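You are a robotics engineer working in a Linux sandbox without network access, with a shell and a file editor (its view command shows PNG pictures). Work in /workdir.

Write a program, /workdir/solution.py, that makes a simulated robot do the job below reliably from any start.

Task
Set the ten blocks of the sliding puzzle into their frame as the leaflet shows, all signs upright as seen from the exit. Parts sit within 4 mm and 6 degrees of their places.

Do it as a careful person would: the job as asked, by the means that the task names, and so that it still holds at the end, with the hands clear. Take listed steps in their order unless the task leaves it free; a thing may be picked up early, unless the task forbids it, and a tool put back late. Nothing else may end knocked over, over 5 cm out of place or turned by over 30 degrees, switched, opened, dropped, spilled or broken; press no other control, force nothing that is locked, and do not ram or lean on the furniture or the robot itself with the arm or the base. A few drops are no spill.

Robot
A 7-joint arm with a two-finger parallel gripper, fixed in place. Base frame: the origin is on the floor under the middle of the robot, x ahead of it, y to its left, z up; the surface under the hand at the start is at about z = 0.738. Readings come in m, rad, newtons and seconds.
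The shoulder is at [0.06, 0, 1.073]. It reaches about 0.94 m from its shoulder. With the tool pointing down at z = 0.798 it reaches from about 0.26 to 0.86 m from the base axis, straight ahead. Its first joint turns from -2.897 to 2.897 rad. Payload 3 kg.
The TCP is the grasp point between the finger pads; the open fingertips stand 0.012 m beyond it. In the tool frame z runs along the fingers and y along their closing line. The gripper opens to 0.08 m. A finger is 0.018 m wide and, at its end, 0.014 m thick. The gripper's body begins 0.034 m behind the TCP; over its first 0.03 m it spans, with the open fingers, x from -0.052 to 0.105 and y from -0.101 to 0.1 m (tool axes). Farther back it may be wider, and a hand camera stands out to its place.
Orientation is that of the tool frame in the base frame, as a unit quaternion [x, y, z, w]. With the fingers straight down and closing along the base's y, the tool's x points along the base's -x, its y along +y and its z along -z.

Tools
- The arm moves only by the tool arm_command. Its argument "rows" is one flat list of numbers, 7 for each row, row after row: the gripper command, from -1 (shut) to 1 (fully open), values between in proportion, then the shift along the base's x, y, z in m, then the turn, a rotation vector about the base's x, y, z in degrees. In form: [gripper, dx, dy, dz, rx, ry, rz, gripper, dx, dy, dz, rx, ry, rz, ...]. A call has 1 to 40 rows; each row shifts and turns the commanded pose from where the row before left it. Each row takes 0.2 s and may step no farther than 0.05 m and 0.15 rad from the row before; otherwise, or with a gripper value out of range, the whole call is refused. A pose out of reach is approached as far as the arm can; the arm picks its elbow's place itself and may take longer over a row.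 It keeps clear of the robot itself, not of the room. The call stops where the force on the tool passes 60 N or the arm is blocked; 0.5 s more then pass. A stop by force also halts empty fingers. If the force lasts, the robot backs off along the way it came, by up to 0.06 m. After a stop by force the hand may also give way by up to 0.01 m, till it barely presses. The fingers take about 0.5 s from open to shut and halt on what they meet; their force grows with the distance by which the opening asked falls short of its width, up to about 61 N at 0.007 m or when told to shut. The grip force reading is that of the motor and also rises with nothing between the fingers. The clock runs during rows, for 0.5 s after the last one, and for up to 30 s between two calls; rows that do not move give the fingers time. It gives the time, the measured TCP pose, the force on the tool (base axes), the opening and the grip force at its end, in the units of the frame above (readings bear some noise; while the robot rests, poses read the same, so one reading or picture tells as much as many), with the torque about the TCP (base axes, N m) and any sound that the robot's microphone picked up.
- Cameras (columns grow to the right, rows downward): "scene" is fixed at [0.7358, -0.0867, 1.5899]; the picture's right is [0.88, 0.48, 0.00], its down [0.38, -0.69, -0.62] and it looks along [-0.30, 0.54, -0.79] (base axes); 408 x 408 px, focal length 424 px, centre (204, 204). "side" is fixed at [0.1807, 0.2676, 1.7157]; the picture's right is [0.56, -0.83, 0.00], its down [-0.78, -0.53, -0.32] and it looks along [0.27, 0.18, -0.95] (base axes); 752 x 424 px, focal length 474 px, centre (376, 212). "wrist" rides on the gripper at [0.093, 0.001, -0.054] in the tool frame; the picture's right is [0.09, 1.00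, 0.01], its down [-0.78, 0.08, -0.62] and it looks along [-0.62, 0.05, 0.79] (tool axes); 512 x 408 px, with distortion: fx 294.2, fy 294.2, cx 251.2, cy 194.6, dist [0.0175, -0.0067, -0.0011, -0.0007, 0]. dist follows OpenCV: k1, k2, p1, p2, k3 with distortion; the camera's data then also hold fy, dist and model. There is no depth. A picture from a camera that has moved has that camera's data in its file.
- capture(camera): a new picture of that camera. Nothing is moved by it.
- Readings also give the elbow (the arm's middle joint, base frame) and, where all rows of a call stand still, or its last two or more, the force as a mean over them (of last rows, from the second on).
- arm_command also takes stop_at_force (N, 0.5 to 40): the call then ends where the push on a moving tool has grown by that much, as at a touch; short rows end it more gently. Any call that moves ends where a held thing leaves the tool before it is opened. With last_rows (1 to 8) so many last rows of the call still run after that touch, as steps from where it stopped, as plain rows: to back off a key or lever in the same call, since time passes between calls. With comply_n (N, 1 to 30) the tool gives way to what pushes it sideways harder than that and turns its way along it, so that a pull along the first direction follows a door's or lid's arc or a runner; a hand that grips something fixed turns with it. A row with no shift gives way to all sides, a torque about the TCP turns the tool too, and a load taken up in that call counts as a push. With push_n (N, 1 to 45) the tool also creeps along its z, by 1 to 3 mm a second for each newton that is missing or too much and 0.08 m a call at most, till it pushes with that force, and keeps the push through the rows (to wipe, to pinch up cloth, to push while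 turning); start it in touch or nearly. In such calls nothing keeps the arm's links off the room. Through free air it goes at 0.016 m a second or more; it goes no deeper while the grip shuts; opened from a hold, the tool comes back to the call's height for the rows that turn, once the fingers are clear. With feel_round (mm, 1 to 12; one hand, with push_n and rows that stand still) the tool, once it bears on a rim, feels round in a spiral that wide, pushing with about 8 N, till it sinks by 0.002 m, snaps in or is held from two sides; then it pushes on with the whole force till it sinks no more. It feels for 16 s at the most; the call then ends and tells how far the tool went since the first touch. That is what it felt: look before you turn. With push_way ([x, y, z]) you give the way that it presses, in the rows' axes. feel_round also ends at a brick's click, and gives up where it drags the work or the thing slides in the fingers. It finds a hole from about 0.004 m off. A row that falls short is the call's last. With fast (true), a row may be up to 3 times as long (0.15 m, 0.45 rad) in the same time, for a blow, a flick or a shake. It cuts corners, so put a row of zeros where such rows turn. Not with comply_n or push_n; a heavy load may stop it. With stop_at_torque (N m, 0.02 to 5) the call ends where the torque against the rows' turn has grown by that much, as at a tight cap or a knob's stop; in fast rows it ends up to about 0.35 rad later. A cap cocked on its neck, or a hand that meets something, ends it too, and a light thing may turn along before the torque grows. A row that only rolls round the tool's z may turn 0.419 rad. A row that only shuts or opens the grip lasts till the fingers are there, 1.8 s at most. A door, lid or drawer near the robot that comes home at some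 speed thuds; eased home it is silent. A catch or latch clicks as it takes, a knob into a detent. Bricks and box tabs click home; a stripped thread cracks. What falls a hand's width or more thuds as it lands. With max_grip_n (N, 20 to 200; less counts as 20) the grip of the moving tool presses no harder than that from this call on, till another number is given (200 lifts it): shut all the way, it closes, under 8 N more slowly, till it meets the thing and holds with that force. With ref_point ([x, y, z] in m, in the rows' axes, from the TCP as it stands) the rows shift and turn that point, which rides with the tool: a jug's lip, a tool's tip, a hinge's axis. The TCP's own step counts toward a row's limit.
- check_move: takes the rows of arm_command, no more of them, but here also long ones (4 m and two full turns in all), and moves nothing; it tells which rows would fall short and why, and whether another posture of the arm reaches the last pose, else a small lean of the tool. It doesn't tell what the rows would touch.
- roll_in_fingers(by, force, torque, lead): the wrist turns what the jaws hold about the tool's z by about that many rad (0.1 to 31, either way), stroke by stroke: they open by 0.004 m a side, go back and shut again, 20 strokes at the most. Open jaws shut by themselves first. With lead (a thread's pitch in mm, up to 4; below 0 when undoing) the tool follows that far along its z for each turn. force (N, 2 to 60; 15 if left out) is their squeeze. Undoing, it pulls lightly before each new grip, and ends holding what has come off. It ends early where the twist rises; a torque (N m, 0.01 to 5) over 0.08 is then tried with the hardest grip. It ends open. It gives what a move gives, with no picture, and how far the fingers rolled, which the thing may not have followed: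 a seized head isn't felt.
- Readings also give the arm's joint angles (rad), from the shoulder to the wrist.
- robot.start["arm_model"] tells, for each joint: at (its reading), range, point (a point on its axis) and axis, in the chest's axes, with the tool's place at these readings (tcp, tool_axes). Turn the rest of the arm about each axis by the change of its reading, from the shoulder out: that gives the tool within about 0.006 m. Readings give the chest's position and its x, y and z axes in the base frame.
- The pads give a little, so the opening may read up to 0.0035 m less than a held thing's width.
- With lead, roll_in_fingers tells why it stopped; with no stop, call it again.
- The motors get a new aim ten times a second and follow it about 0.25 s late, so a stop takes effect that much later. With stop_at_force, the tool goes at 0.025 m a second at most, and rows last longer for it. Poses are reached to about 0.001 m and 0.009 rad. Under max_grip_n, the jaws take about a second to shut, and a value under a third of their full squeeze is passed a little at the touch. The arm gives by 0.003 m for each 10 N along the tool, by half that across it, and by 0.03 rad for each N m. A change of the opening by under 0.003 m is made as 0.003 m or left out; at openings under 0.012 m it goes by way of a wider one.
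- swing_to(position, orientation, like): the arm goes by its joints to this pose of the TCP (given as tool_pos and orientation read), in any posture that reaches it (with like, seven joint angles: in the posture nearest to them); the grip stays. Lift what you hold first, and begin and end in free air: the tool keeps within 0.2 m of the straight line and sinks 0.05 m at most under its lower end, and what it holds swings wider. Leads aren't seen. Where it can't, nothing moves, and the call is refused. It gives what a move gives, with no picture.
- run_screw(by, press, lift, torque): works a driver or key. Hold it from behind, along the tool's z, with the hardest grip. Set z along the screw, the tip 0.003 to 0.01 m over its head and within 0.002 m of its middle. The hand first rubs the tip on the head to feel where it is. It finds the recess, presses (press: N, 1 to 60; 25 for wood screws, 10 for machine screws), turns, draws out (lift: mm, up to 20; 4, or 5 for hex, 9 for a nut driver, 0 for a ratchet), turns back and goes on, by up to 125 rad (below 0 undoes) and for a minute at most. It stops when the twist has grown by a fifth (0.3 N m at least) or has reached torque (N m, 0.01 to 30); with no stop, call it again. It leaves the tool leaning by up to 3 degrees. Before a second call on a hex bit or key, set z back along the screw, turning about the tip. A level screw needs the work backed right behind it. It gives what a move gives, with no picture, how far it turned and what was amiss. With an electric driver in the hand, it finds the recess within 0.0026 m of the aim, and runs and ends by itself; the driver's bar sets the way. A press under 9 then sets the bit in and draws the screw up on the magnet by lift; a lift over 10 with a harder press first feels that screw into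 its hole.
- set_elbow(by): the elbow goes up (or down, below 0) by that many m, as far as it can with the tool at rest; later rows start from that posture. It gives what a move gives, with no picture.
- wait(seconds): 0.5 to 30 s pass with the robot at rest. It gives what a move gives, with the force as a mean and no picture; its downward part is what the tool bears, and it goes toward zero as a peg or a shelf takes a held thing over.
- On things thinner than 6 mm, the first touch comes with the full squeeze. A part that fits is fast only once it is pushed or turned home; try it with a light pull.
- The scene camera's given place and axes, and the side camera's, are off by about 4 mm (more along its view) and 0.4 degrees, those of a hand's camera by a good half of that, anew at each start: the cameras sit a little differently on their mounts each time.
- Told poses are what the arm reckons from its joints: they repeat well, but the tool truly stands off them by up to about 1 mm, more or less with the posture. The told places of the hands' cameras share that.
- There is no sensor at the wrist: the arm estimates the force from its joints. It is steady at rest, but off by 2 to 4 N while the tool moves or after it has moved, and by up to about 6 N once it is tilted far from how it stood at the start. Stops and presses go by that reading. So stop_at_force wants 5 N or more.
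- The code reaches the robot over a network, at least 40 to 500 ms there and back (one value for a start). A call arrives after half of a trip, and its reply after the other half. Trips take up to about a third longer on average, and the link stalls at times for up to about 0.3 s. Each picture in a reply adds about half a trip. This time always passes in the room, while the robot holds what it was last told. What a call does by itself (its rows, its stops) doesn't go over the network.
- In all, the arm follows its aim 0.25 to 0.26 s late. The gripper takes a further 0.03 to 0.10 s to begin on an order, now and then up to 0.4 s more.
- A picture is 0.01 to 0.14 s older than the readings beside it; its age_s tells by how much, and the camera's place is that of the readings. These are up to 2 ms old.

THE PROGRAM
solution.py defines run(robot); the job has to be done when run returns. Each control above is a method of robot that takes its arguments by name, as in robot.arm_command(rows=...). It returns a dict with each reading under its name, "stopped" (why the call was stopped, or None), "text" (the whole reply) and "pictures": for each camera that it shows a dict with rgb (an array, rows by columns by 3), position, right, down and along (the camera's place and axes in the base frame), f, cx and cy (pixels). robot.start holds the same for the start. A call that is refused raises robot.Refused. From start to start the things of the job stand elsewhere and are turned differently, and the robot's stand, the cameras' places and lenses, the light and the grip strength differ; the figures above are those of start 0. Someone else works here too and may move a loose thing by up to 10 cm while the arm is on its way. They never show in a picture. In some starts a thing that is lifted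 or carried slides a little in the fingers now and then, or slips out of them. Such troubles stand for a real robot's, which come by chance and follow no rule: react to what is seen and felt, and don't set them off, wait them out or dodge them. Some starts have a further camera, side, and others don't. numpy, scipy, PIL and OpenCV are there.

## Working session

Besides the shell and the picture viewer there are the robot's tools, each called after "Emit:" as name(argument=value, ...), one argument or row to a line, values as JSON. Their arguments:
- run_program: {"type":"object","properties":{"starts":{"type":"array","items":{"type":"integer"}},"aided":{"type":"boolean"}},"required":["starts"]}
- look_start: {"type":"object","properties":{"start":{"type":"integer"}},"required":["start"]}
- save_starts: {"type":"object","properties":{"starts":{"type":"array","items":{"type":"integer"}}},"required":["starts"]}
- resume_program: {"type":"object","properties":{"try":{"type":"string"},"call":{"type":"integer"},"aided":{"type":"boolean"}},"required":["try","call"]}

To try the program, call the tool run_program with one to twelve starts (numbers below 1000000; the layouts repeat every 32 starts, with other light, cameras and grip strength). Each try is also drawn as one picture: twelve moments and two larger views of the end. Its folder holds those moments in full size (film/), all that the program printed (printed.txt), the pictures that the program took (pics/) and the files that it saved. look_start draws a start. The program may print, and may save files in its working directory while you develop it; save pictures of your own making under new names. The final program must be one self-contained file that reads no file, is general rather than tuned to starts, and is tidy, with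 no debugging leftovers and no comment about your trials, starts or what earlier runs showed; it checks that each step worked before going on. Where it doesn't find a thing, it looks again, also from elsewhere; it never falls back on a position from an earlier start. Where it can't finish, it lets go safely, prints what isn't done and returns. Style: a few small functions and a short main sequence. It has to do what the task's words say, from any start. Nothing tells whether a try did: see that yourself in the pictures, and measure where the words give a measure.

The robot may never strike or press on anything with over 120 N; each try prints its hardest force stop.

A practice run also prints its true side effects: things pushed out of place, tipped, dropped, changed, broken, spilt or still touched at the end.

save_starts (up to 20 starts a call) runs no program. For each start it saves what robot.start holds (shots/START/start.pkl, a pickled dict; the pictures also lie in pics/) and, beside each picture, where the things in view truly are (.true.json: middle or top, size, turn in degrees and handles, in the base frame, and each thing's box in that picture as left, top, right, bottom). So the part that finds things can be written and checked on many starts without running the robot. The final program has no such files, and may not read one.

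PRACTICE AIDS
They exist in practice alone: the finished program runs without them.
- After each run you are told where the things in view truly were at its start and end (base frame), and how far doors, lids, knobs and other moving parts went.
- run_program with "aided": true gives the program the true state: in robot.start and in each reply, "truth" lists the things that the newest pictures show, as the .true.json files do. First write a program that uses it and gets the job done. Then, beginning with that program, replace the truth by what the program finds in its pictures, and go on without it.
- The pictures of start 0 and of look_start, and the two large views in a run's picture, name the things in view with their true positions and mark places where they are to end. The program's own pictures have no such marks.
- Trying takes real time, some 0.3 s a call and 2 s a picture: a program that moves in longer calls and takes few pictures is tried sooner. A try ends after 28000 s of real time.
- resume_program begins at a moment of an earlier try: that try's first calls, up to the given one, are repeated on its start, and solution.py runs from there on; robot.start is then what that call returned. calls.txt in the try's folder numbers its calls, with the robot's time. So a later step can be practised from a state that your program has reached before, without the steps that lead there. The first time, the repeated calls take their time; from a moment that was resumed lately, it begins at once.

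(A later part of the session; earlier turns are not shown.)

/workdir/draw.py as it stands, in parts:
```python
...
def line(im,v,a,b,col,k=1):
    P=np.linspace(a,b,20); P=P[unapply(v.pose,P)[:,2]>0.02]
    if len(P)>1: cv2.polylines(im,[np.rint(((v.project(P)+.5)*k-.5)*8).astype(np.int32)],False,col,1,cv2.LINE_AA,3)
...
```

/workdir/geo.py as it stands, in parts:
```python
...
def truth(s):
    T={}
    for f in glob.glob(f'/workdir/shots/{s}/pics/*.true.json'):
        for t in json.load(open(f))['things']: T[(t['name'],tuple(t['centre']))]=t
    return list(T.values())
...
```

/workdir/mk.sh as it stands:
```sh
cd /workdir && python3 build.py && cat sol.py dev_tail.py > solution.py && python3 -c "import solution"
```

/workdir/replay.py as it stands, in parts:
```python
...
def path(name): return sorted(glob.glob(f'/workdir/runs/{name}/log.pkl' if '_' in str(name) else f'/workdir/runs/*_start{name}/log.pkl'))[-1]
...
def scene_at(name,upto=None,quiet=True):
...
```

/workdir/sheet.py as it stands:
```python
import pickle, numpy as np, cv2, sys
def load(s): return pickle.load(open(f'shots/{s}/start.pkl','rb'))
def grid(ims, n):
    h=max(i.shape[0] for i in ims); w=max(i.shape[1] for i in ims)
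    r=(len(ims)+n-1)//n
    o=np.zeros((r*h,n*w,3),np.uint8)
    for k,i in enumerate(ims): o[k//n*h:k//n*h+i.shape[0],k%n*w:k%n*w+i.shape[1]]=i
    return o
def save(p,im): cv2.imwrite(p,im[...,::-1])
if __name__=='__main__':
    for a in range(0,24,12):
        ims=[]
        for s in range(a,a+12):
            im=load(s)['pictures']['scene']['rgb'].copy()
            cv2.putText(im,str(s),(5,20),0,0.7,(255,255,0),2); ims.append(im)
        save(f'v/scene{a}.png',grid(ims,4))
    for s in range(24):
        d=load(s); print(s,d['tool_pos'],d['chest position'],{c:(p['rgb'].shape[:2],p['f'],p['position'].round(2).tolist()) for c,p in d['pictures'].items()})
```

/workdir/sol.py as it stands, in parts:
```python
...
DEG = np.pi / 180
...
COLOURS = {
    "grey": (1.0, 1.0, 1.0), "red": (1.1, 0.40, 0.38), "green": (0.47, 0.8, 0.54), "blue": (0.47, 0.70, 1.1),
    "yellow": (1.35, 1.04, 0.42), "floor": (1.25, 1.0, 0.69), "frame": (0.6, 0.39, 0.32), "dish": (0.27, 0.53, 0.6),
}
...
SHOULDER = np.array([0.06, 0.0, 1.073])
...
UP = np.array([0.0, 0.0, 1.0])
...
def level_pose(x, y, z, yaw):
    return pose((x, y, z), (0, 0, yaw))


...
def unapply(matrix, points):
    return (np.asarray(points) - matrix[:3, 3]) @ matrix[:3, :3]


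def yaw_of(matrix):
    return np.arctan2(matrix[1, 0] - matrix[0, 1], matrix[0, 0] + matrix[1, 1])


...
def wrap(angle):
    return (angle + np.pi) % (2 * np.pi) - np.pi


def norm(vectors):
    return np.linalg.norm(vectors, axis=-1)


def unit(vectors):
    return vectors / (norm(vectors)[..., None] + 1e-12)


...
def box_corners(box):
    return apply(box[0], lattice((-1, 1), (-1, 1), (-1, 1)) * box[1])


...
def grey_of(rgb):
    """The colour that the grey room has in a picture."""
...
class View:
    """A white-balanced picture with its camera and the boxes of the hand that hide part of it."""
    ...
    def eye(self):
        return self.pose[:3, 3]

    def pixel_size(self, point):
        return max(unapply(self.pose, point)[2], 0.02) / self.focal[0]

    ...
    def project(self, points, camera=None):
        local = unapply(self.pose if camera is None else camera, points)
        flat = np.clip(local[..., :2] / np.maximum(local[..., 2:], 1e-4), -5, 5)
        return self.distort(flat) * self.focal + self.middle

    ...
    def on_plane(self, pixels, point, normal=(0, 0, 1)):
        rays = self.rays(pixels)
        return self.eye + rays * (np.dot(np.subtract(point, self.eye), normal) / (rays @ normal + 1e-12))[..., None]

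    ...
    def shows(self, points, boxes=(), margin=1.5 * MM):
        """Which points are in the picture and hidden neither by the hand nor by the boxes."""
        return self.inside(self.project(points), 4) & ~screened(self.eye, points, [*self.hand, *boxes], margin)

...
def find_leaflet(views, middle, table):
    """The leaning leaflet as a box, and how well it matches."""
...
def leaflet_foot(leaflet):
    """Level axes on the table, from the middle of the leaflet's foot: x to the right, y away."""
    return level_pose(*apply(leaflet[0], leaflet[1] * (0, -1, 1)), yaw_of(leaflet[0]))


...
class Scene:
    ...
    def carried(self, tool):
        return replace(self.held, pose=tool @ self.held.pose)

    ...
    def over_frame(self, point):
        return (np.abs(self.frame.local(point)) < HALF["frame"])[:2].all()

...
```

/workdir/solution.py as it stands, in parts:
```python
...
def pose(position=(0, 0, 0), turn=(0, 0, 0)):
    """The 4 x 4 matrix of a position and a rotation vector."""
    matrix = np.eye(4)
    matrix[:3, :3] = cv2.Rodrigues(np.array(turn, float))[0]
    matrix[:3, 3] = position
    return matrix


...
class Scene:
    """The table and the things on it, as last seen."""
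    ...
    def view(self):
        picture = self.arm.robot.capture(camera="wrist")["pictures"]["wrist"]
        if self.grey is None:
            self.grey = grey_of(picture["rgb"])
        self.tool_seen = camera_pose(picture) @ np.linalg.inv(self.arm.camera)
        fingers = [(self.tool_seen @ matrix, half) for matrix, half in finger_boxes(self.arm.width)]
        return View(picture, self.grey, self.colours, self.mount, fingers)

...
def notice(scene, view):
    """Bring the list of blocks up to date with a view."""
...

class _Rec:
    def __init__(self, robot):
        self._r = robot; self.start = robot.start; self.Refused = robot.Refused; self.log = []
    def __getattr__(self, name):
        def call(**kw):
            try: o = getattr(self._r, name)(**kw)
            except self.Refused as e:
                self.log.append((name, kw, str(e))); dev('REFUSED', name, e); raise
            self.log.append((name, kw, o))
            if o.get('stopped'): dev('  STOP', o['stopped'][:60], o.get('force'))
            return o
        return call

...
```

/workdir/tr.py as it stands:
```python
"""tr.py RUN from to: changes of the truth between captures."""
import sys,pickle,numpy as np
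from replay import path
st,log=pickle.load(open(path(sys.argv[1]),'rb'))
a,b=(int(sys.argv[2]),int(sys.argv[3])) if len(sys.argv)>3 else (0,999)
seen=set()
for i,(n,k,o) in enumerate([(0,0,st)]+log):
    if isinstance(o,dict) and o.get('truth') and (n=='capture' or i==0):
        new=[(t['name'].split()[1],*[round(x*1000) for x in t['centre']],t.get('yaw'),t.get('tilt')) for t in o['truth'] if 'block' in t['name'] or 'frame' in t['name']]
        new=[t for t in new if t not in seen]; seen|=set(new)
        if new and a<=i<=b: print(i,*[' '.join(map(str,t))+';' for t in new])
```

View /workdir/v/a.png

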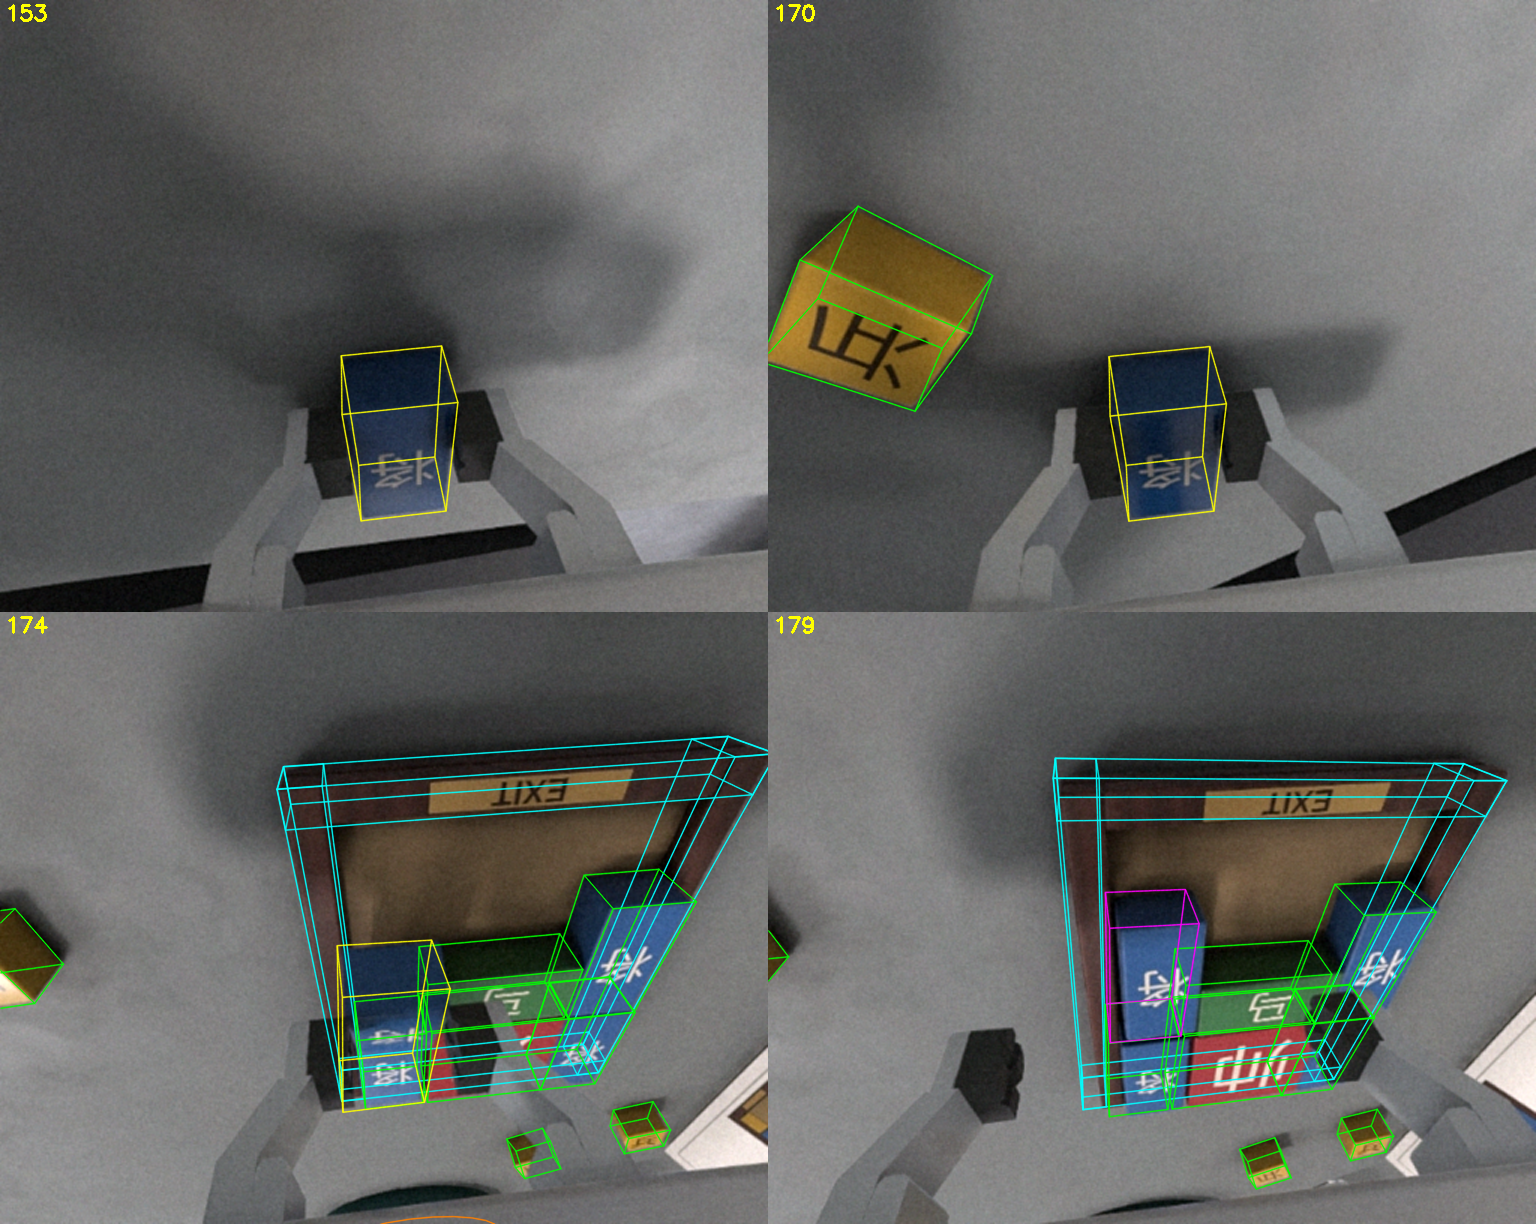

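```bash
cd /workdir && cat > rd.py <<'E'
import sys,pickle,numpy as np
from replay import path
st,log=pickle.load(open(path(sys.argv[1]),'rb'))
for i,(n,k,o) in enumerate(log,1):
    if int(sys.argv[2])<=i<=int(sys.argv[3]) and n!='check_move':
        P=o.get('tool_pos'); near=[]
        if P is not None: last=P
        if o.get('truth'): near=[(t['name'].split()[1],[round(x*1000) for x in t['centre']],t['yaw'],t['tilt']) for t in o['truth'] if 'block' in t['name'] and np.linalg.norm(np.subtract(t['centre'],last)[:2])<.02] if 'last' in dir() else []
        print(i,n[:7],len(k.get('rows',[]))//7,o.get('time_s'),P,o.get('gripper_width'),o.get('gripper_force'),o.get('force'),o.get('stopped'),near if n=='capture' else '')
E
python3 rd.py 014_start4 168 179; python3 rd.py 014_start5 167 172; python3 - <<'E'
import pickle
st,log=pickle.load(open('/workdir/runs/014_start4/log.pkl','rb'))
print(log[173][2].keys()); print(log[155][2]['text'][:600])
E
```

```text
168 arm_com 13 279.0 [0.1087, 0.4028, 0.7644] 0.0409 0.1 [0.7, -0.5, 1.2] None 
169 arm_com 1 280.1 [0.1087, 0.4028, 0.7644] 0.0267 30.3 [0.8, -0.6, 1.1] None 
170 capture 0 None None None None None None [('blue', [97, 393, 751], 130.0, 0)]
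171 arm_com 4 281.7 [0.1089, 0.4024, 0.8097] 0.0267 30.3 [-0.8, -1.0, -2.0] None 
173 arm_com 36 289.7 [0.1163, 0.6102, 0.8091] 0.0262 30.4 [-1.2, -1.6, 1.8] None 
174 capture 0 None None None None None None [('blue', [129, 609, 780], -96.0, 22)]
175 arm_com 20 294.6 [0.1173, 0.611, 0.786] 0.0262 30.1 [-2.3, 0.7, 6.1] None 
176 arm_com 1 296.2 [0.1174, 0.6109, 0.7859] 0.0334 0.1 [-1.0, -1.3, 0.9] None 
177 arm_com 3 297.4 [0.1176, 0.6092, 0.8095] 0.0334 0.1 [0.4, 1.0, 0.8] None 
178 arm_com 1 298.6 [0.1177, 0.6093, 0.8095] 0.0798 0.0 [0.5, 1.0, 0.9] None 
179 capture 0 None None None None None None [('blue', [133, 614, 761], -93.0, 0)]
167 arm_com 38 290.7 [0.2919, 0.4662, 0.8036] 0.0798 0.0 [0.7, 0.6, 0.5] None 
168 capture 0 None None None None None None [('yellow', [291, 467, 745], 99.0, 0)]
169 arm_com 13 294.3 [0.2914, 0.467, 0.7582] 0.0412 0.0 [-0.4, 0.8, 1.5] None 
170 arm_com 1 296.5 [0.2914, 0.4669, 0.7582] 0.0 5.8 [-0.2, 0.8, 1.6] None 
171 arm_com 4 297.9 [0.2917, 0.4666, 0.8058] 0.0 5.9 [-0.4, -0.2, -0.1] None 
172 arm_com 1 299.1 [0.2917, 0.4667, 0.8057] 0.08 0.0 [-0.2, -0.1, 0.0] None 
dict_keys(['stopped', 'text', 'taken', 'truth', 'pictures'])
time_s: 259.0
tool_pos: [0.108, 0.4107, 0.8098]
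orientation: [0.969, 0.248, -0.001, 0.001]
force: [1.0, -1.0, -1.2]
wrist_torque: [0.15, 0.21, 0.09]
gripper_width: 0.0
gripper_force: 23.4
joint angles: [0.888, 0.241, 0.485, 2.655, -0.384, 0.298, -1.911]
elbow: [0.1219, 0.138, 1.3631]
joints allow a turn about the tool's z of: [4.712, -2.269]
chest position: [-0.0, -0.0001, 1.073]
chest axes: [[1.0, 0.0, 0.0], [0.0, 1.0, 0.0], [0.0, 0.0, 1.0]]
stopped in row 9: the held thing left the tool; the commanded pose is now the measured one
```

```bash
cd /workdir && cat > t_dist.py <<'E'
from geo import *
from sheet import *
from sol import *
import os
if not os.path.exists('v/feet.pkl'):
    F={}
    for s in list(range(24))+list(range(32,56)):
        p=load(s)['pictures']['scene']; v=View(p,grey_of(p['rgb']),COLOURS); m=v.on_plane(v.middle,UP*.738)
        l,match=find_leaflet([v],m,.738); F[s]=(leaflet_foot(l),match)
    pickle.dump(F,open('v/feet.pkl','wb'))
F=pickle.load(open('v/feet.pkl','rb'))
print([round(m,2) for f,m in F.values()])
im=np.full((700,1000,3),255,np.uint8)
for x in range(0,1000,100): cv2.line(im,(x,0),(x,700),(200,200,200)); cv2.line(im,(0,x),(1000,x),(200,200,200))
for s,(f,m) in F.items():
    for t in truth(s):
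        q=unapply(f,t['centre']); c=(int(500+q[0]*1000),int(100-q[1]*1000))
        if 'block' in t['name']: cv2.circle(im,c,3,(0,0,255),-1)
        if 'frame' in t['name']: cv2.circle(im,c,6,(255,0,0),-1)
    q=unapply(f,SHOULDER); print(s,q[:2].round(2),end=' ') if s<24 else 0
save('v/a.png',im)
E
python3 t_dist.py
```

```text
[np.float64(0.64), np.float64(0.68), np.float64(0.65), np.float64(0.69), np.float64(0.67), np.float64(0.68), np.float64(0.65), np.float64(0.69), np.float64(0.65), np.float64(0.68), np.float64(0.68), np.float64(0.67), np.float64(0.69), np.float64(0.68), np.float64(0.71), np.float64(0.69), np.float64(0.68), np.float64(0.69), np.float64(0.68), np.float64(0.65), np.float64(0.67), np.float64(0.65), np.float64(0.64), np.float64(0.61), np.float64(0.58), np.float64(0.63), np.float64(0.68), np.float64(0.66), np.float64(0.69), np.float64(0.66), np.float64(0.64), np.float64(0.6), np.float64(0.68), np.float64(0.66), np.float64(0.61), np.float64(0.67), np.float64(0.68), np.float64(0.66), np.float64(0.66), np.float64(0.63), np.float64(0.65), np.float64(0.7), np.float64(0.42), np.float64(0.67), np.float64(0.66), np.float64(0.68), np.float64(0.66), np.float64(0.65)]
0 [ 0.01 -0.83] 1 [ 0.22 -0.87] 2 [-0.11 -0.84] 3 [-0.02 -0.9 ] 4 [-0.05 -0.85] 5 [ 0.09 -0.86] 6 [ 0.   -0.82] 7 [ 0.07 -0.84] 8 [ 0.08 -0.87] 9 [-0.04 -0.85] 10 [ 0.12 -0.86] 11 [-0.09 -0.84] 12 [-0.12 -0.89] 13 [ 0.02 -0.84] 14 [-0.03 -0.86] 15 [ 0.03 -0.83] 16 [-0.04 -0.92] 17 [ 0.05 -0.89] 18 [-0.04 -0.9 ] 19 [ 0.01 -0.86] 20 [-0.06 -0.86] 21 [-0.01 -0.81] 22 [ 0.03 -0.8 ] 23 [-0.05 -0.85] 
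```

View /workdir/v/a.png

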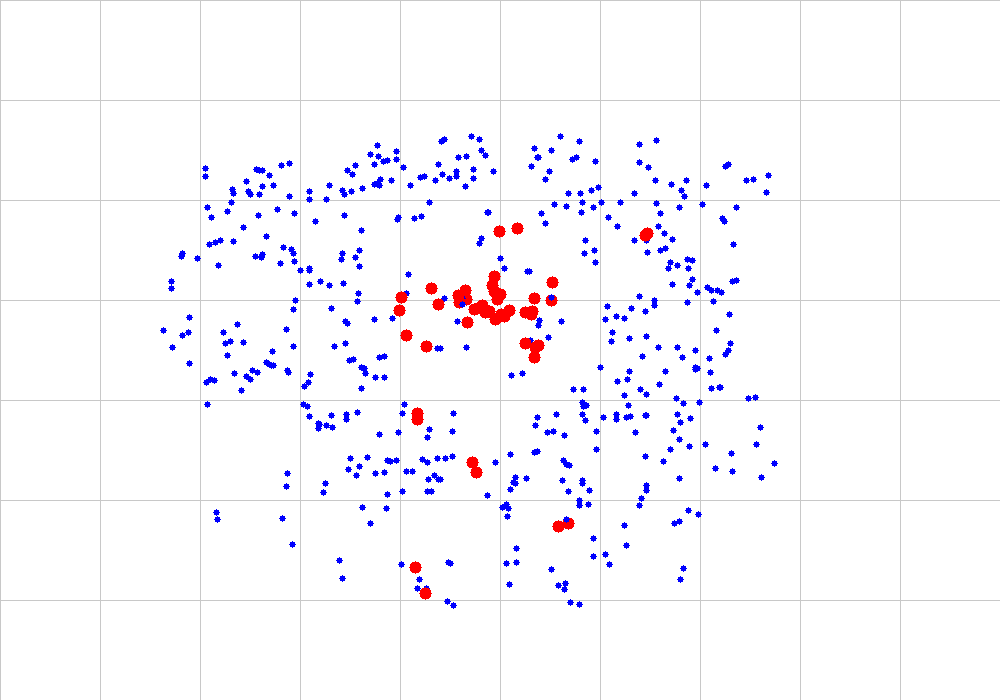

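```bash
cd /workdir && python3 - <<'E'
import pickle,cv2,numpy as np
from sheet import *
ims=[]
for s,calls in ((4,(16,19,60)),(9,(16,19,54)),(10,(16,19,54))):
    st,log=pickle.load(open(f'runs/014_start{s}/log.pkl','rb'))
    for c in calls:
        im=log[c-1][2]['pictures']['wrist']['rgb'].copy(); cv2.putText(im,f'{s}:{c}',(5,20),0,.7,(255,255,0),2); ims.append(cv2.resize(im,None,fx=.8,fy=.8))
save('v/a.png',grid(ims,3))
E
```

```text
(no output)
```

View /workdir/v/a.png

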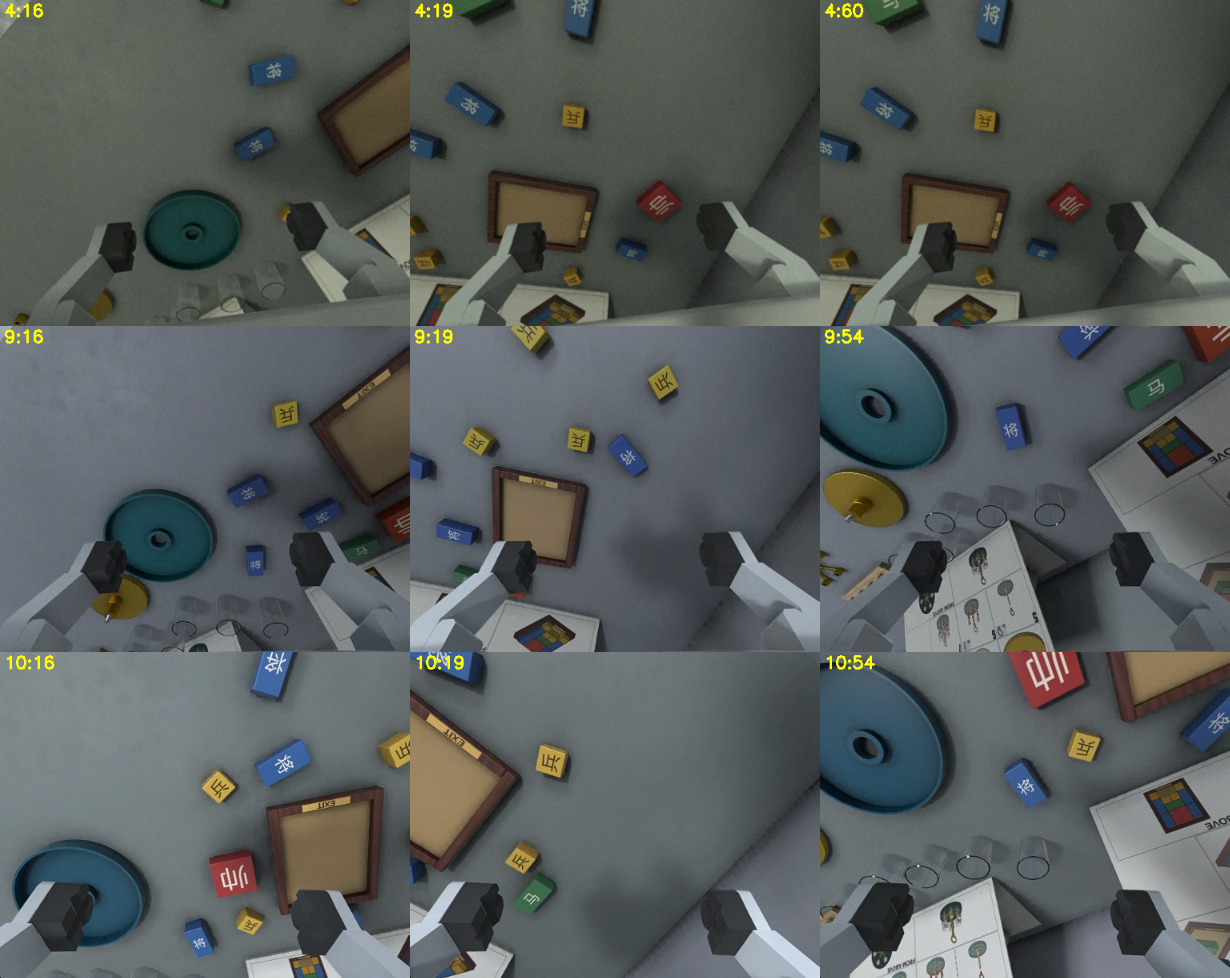

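```bash
cd /workdir && python3 tr.py 014_start14 120 215; awk -F'[][]' '$2>=120 && $2<=215' runs/014_start14/dev.txt | grep -v "  frame\|  way"| cut -c1-150; python3 show.py 014_start14 133 136 139 142 145 175 178 181 184 >/dev/null
```

```text
120 green 552 543 764 -125.0 0; blue 565 585 764 -126.0 0;
126 blue 716 525 754 92.0 0;
133 blue 624 463 758 -53.0 90;
190 blue 624 463 758 -152.0 90;
194 blue 478 423 804 146.0 20;
199 blue 476 426 754 143.0 0;
210 blue 517 519 799 -126.0 0;
215 green 552 544 764 -126.0 0; blue 518 518 764 -126.0 0; blue 561 487 764 -126.0 0; blue 564 585 764 -126.0 0;
[120]   placed [[-1.3, 1.2], [0.3, 0.9], [-0.7, 0.7], [0.4, 0.7], [-0.9, -0.2]] []
[120] ('blue', 1.5, -0.5) ASIDE blue cost 11.6 tilt -24 depth 9 [0.709 0.524 0.755]
[123]   confirm [ 5.5 -2.1  0. ] 0.44 1.0 True
[126]   in hand [ 1.5 -2.7  0.7] 1.01 0.43 0.97 w -4.25
[129]   STOP stopped in row 5: the held thing left the tool; the commande [0.8, 0.4, 0.4]
[129] MISHAP the blue block slipped out of the fingers
[133] examine blue [0.622 0.463 0.755]
[145] examine yellow [0.492 0.581 0.764]
[157] examine yellow [0.707 0.59  0.755]
[163] search ['blue', 'yellow']
[166] search ['blue']
[169] search ['blue']
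[172] search ['blue']
[172] examine blue [0.639 0.491 0.755]
[184] ('blue', 1.5, -0.5) ASIDE blue cost 11.9 tilt 24 depth 14 [0.624 0.463 0.758]
[187]   confirm [-0.  -0.1  0.4] 0.96 1.0 True
[190]   in hand [ 0.2 -0.  -0.2] 1.01 0.97 1.0 w -0.4
[194]   slid [-0.   0.   0.4] [-0.1 -0.1  0. ] 0.98 1.0
[199]   placed [[-1.5, 0.8], [-0.2, 0.8], [-1.0, 0.7], [0.3, 0.5], [-1.4, -0.1]] []
[199] ('blue', 1.5, -0.5) direct cost 1.3 tilt 0 depth 9 [0.476 0.426 0.755]
[202]   confirm [0. 0. 0.] 0.97 1.0 True
[205]   in hand [-0.1 -0.  -0.6] 1.0 0.92 1.0 w -0.68
[210]   slid [ 0.  -0.1  0.1] [-0.  -0.1 -0.2] 0.97 1.0
[215]   placed [[-1.2, 0.3], [-0.8, 0.6], [-1.0, 0.7], [0.3, 0.3], [-1.0, -0.5], [0.3, 1.0]] []
[215] ('yellow', -0.5, -1) direct cost 5.8 tilt 0 depth 6 [0.544 0.266 0.755]
```

View /workdir/v/a.png

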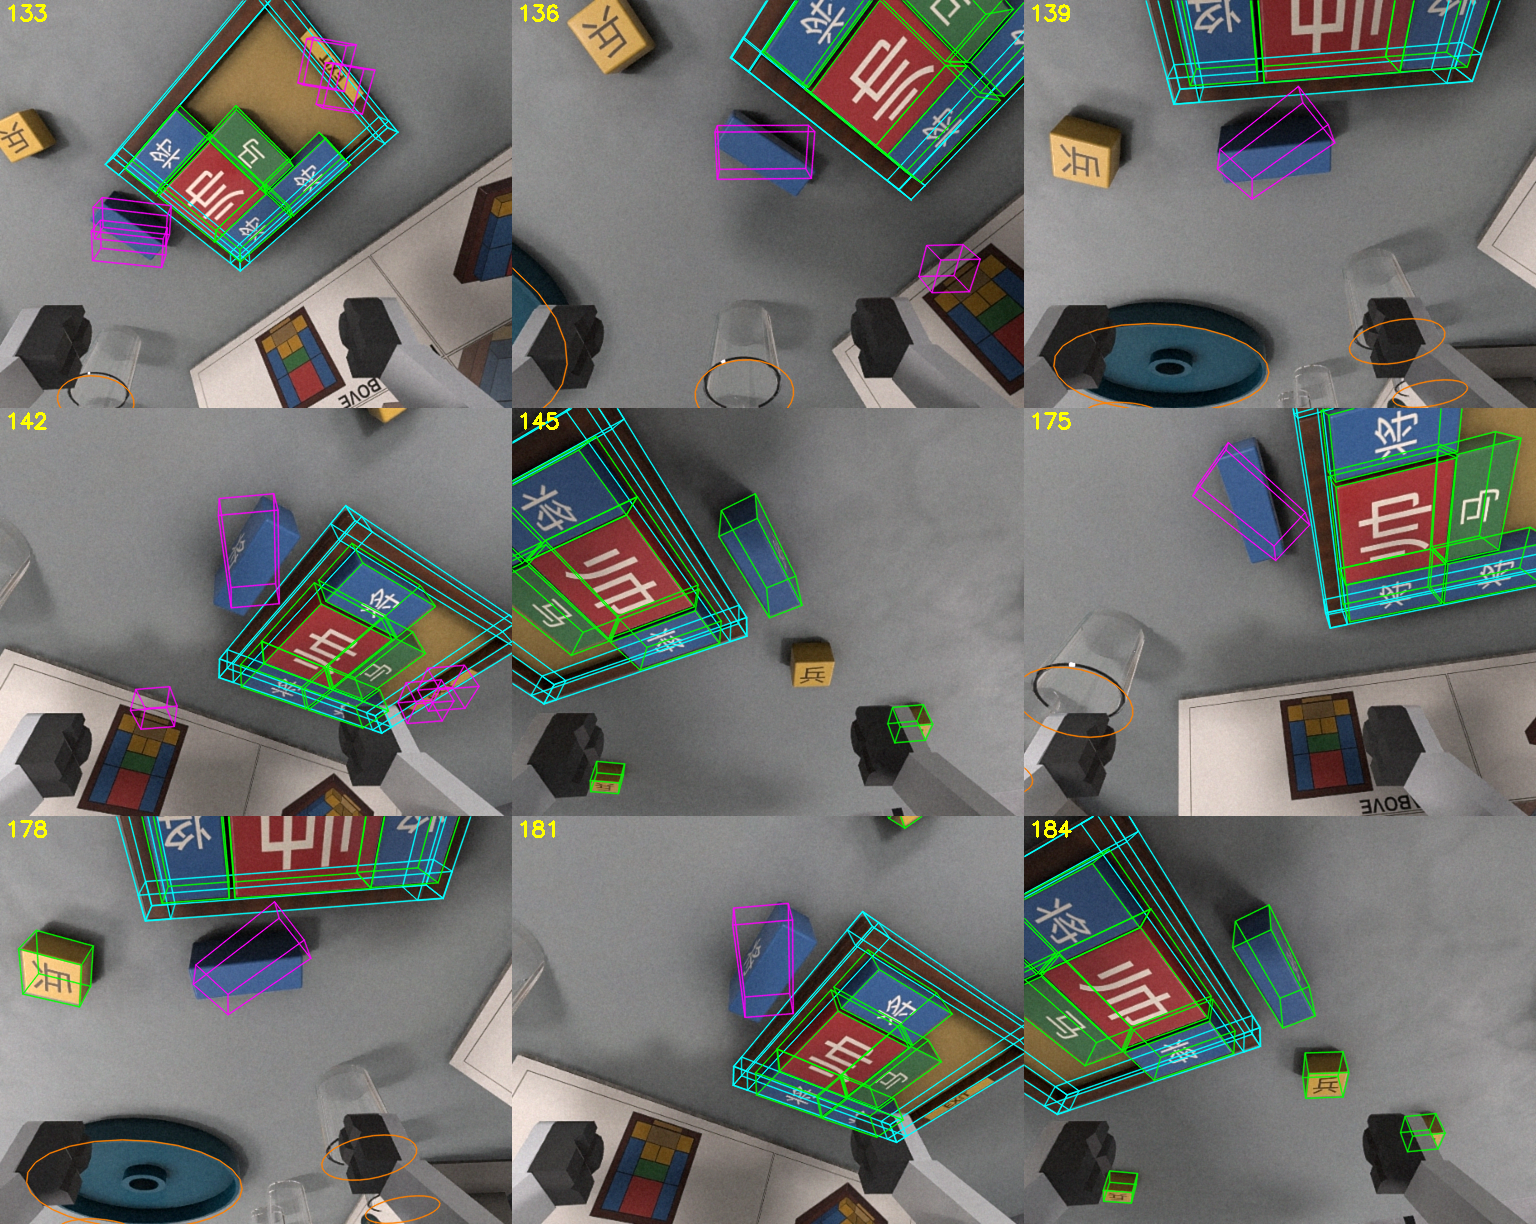

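```bash
cd /workdir && cat > t_notice.py <<'E'
"""Replay with the run's own solution and report where the block list disagrees with the truth."""
import sys,importlib.util,pickle,numpy as np,os
from replay import path
name=sys.argv[1]
src=open(path(name).replace('log.pkl','solution.py')).read().split('class _Rec')[0]
import types; sol=types.ModuleType('sol'); sys.modules['sol']=sol; exec(src,sol.__dict__)
import replay
rec=[]; notice=sol.notice; view=sol.Scene.view
def v2(self):
    v=view(self); v.n=len(self.arm.robot.log); v.truth=self.arm.robot.log[-1][2].get('truth'); return v
sol.Scene.view=v2
import copy
def n2(scene,v):
    r=scene.arm.robot; scene.arm.robot=None; rd=scene.arm.reading; scene.arm.reading={k:x for k,x in rd.items() if k not in('pictures','truth')}
    rec.append((v.n,copy.deepcopy(scene),v.hand,v.pose.copy())); scene.arm.robot=r; scene.arm.reading=rd
    notice(scene,v)
sol.notice=n2
try: replay.scene_at(name)
except Exception as e: print(e)
pickle.dump(rec,open(f'v/notice_{name}.pkl','wb')); print(name,len(rec))
E
ls runs | grep ^014 | xargs -P2 -n1 python3 t_notice.py; grep -h "confirm" runs/014*/dev.txt | awk '{print $(NF-2)}' | sort -n | head -20 | tr '\n' ' '
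```

```text
014_start11 31
014_start10 53
014_start12 32
014_start14 42
the hand can't bring a red block to its place
014_start16 21
'tuple' object has no attribute 'kind'
014_start2 27
014_start3 33
'tuple' object has no attribute 'kind'
014_start4 30
014_start5 31
014_start6 36
014_start7 34
014_start9 40
0.16 0.44 0.44 0.77 0.8 0.82 0.85 0.86 0.86 0.87 0.88 0.88 0.88 0.88 0.89 0.89 0.9 0.91 0.91 0.91 
```

```bash
cd /workdir && cat > t_rec.py <<'E'
"""Recognition from an empty list in each recorded view."""
import sys,pickle,glob,copy,numpy as np
from multiprocessing import Pool
import sol; from sol import *
from replay import path
cv2.setNumThreads(1)
def cases(name):
    st,log=pickle.load(open(path(name),'rb'))
    for n,s,hand,P in pickle.load(open(f'v/notice_{name}.pkl','rb')):
        o=log[n-1][2]; v=View(o['pictures']['wrist'],s.grey,s.colours,np.eye(4),hand); v.pose=P
        yield n,s,v,[t for t in o['truth'] if 'block' in t['name']]
def err(b,T):
    T=[t for t in T if b.kind in t['name']]
    if not T: return 99,99
    t=min(T,key=lambda t:norm((t['centre']-b.centre)[:2])); return norm((t['centre']-b.centre)[:2])*1e3,abs(wrap(yaw_of(b.pose)-t['yaw']*DEG))/DEG+t['tilt']
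def work(name):
    out=[]
    for n,s,v,T in cases(name):
        boxes=[(level_pose(*t['centre'],t['yaw']*DEG),np.array(t['size'])/2) for t in T]
        s.blocks=[]; notice(s,v)
        for b in s.blocks:
            d,a=err(b,T); out.append(('sure' if b.sure else 'stand',name[9:],n,b.kind,d,a,b.sign_match,b.outline_match,v.pixel_size(b.centre)*1e3,unit(v.eye-b.centre)[2],v.project(b.centre).round().tolist(),s.over_frame(b.centre)))
        for t,bx in zip(T,boxes):
            c=np.array(t['centre']); k=t['name'].split()[1]
            if s.held and norm(s.carried(s.tool_seen).centre-c)<.02: continue
            oth=[x for x in boxes if x is not bx]
            if v.shows(box_corners((bx[0],bx[1]*(.8,.8,1)))[1::2],oth,0).all() and v.project(c)[1]<330 and not any(b.kind==k and norm(b.centre-c)<.03 for b in s.blocks):
                out.append(('miss',name[9:],n,k,0,0,0,0,v.pixel_size(c)*1e3,unit(v.eye-c)[2],v.project(c).round().tolist(),s.over_frame(c)))
    return out
if __name__=='__main__':
    R=sum(Pool(2).map(work,[f[9:-4] for f in sorted(glob.glob('v/notice_*.pkl'))]),[]); pickle.dump(R,open('v/rec.pkl','wb'))
    import collections
    f=lambda r:' '.join('%.2f'%x if isinstance(x,(float,np.floating)) else str(x) for x in r)
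    bad=[r for r in R if r[0]=='sure' and (r[4]>9 or r[5]>8)]; miss=[r for r in R if r[0]=='miss' and r[9]>.5]; fs=[r for r in R if r[0]=='stand' and r[4]>45]
    print('good',sum(r[0]=='sure' for r in R)-len(bad),'bad',len(bad),'stand',sum(r[0]=='stand' for r in R),'false stand',collections.Counter((r[3],bool(r[11])) for r in fs),'miss',collections.Counter((r[1],r[3]) for r in miss))
    for r in bad[:25]: print(f(r))
E
export OMP_NUM_THREADS=1 OPENBLAS_NUM_THREADS=1; time python3 t_rec.py
```

```text
good 1503 bad 9 stand 1481 false stand Counter({('yellow', False): 195, ('yellow', True): 60, ('blue', False): 31, ('blue', True): 9, ('green', False): 6, ('red', True): 2, ('green', True): 2}) miss Counter({('10', 'yellow'): 3, ('9', 'yellow'): 3, ('12', 'yellow'): 2, ('3', 'yellow'): 2, ('6', 'yellow'): 2, ('11', 'yellow'): 1, ('12', 'green'): 1, ('14', 'red'): 1, ('14', 'blue'): 1, ('16', 'yellow'): 1, ('4', 'yellow'): 1, ('6', 'red'): 1, ('7', 'yellow'): 1, ('9', 'green'): 1})
sure 10 137 yellow 49.46 152.00 0.72 0.00 0.70 0.43 [195.0, 367.0] False
sure 14 4 blue 5.86 179.88 0.73 0.95 1.53 0.65 [147.0, 277.0] False
sure 14 187 blue 17.42 250.77 0.85 0.02 0.34 0.65 [220.0, 144.0] False
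sure 16 7 yellow 31.25 122.81 0.75 0.00 1.60 0.62 [254.0, 319.0] False
sure 2 4 blue 1.88 179.77 0.72 1.00 1.52 0.72 [374.0, 230.0] False
sure 2 7 blue 1.95 179.33 0.79 1.00 1.66 0.70 [262.0, 274.0] False
sure 4 48 blue 20.44 95.19 0.71 0.00 0.86 0.84 [42.0, 108.0] False
sure 7 7 blue 4.47 107.21 0.86 0.21 1.94 0.61 [278.0, 286.0] False
sure 9 105 yellow 438.63 167.07 0.71 0.00 1.61 0.61 [158.0, 333.0] False
real	3m51.801s
user	6m39.621s
sys	0m0.501s
```

```bash
cd /workdir && cat > t_rec2.py <<'E'
from t_rec import *
from sheet import *
R=pickle.load(open('v/rec.pkl','rb'))
G=np.array([[r[4],r[5],r[6],r[7],r[8],r[9],r[11]] for r in R if r[0]=='sure' and r[4]<9 and r[5]<8],float)
for lo,hi in ((0,.7),(.7,1.1),(1.1,1.5),(1.5,2),(2,9)):
  for fr in (0,1):
    g=G[(G[:,4]/G[:,5]>lo)&(G[:,4]/G[:,5]<hi)&(G[:,6]==fr)]
    if len(g): print(lo,hi,fr,len(g),'err',np.percentile(g[:,0],[50,99]).round(1),np.percentile(g[:,1],[50,99]).round(1),'sign',np.percentile(g[:,2],[2,10,50]).round(2),'outline',np.percentile(g[:,3],[1,5,20,50]).round(2))
L={}
def crop(r):
    if r[1] not in L: L[r[1]]=pickle.load(open(path('014_start'+r[1]),'rb'))[1]
    im=np.pad(L[r[1]][r[2]-1][2]['pictures']['wrist']['rgb'],((90,90),(90,90),(0,0))); x,y=np.clip(r[10],-30,[540,430]).astype(int)+90
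    im=np.clip(im[y-50:y+50,x-50:x+50]*1.3,0,255).astype(np.uint8); cv2.putText(im,f'{r[0][0]}{r[3][0]} {r[1]}:{r[2]}',(1,10),0,.4,(255,255,0)); return im
miss=[r for r in R if r[0]=='miss' and r[9]>.5]
good=lambda r: r[8]/r[9]<1.3 and r[9]>.6 and 40<r[10][0]<470 and 40<r[10][1]<290
st=[r for r in R if r[0]=='stand' and r[4]<=45 and good(r)]; fs=[r for r in R if r[0]=='stand' and r[4]>45]
print(len(st))
save('v/a.png',grid([crop(r) for r in miss[:24]+st[::max(1,len(st)//40)][:40]+fs[::len(fs)//36][:36]],12))
E
python3 t_rec2.py
```

```text
0 0.7 0 156 err [0.6 1.5] [0.3 0.6] sign [0.85 0.91 0.97] outline [0.94 1.   1.   1.  ]
0 0.7 1 307 err [0.5 1.8] [0.2 1.1] sign [0.89 0.92 0.97] outline [0.   0.52 0.87 0.98]
0.7 1.1 0 168 err [1.3 5.3] [0.3 0.9] sign [0.91 0.91 0.95] outline [0.96 1.   1.   1.  ]
0.7 1.1 1 276 err [0.6 2. ] [0.3 1. ] sign [0.9  0.94 0.97] outline [0.34 0.73 0.88 0.98]
1.1 1.5 0 226 err [1.7 5.4] [0.3 1.1] sign [0.87 0.9  0.96] outline [0.81 0.98 1.   1.  ]
1.1 1.5 1 46 err [0.9 3.2] [0.2 0.8] sign [0.92 0.93 0.97] outline [0.84 0.91 0.96 1.  ]
1.5 2 0 146 err [2.2 6.1] [0.3 1. ] sign [0.85 0.9  0.96] outline [0.77 0.91 1.   1.  ]
1.5 2 1 17 err [0.7 2. ] [0.3 1.4] sign [0.94 0.94 0.96] outline [0.28 0.55 0.77 1.  ]
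2 9 0 154 err [2.4 7.6] [0.5 2.2] sign [0.84 0.88 0.94] outline [0.69 0.91 1.   1.  ]
2 9 1 7 err [3.3 3.9] [0.2 1. ] sign [0.87 0.9  0.94] outline [0.49 0.54 0.72 1.  ]
412
```

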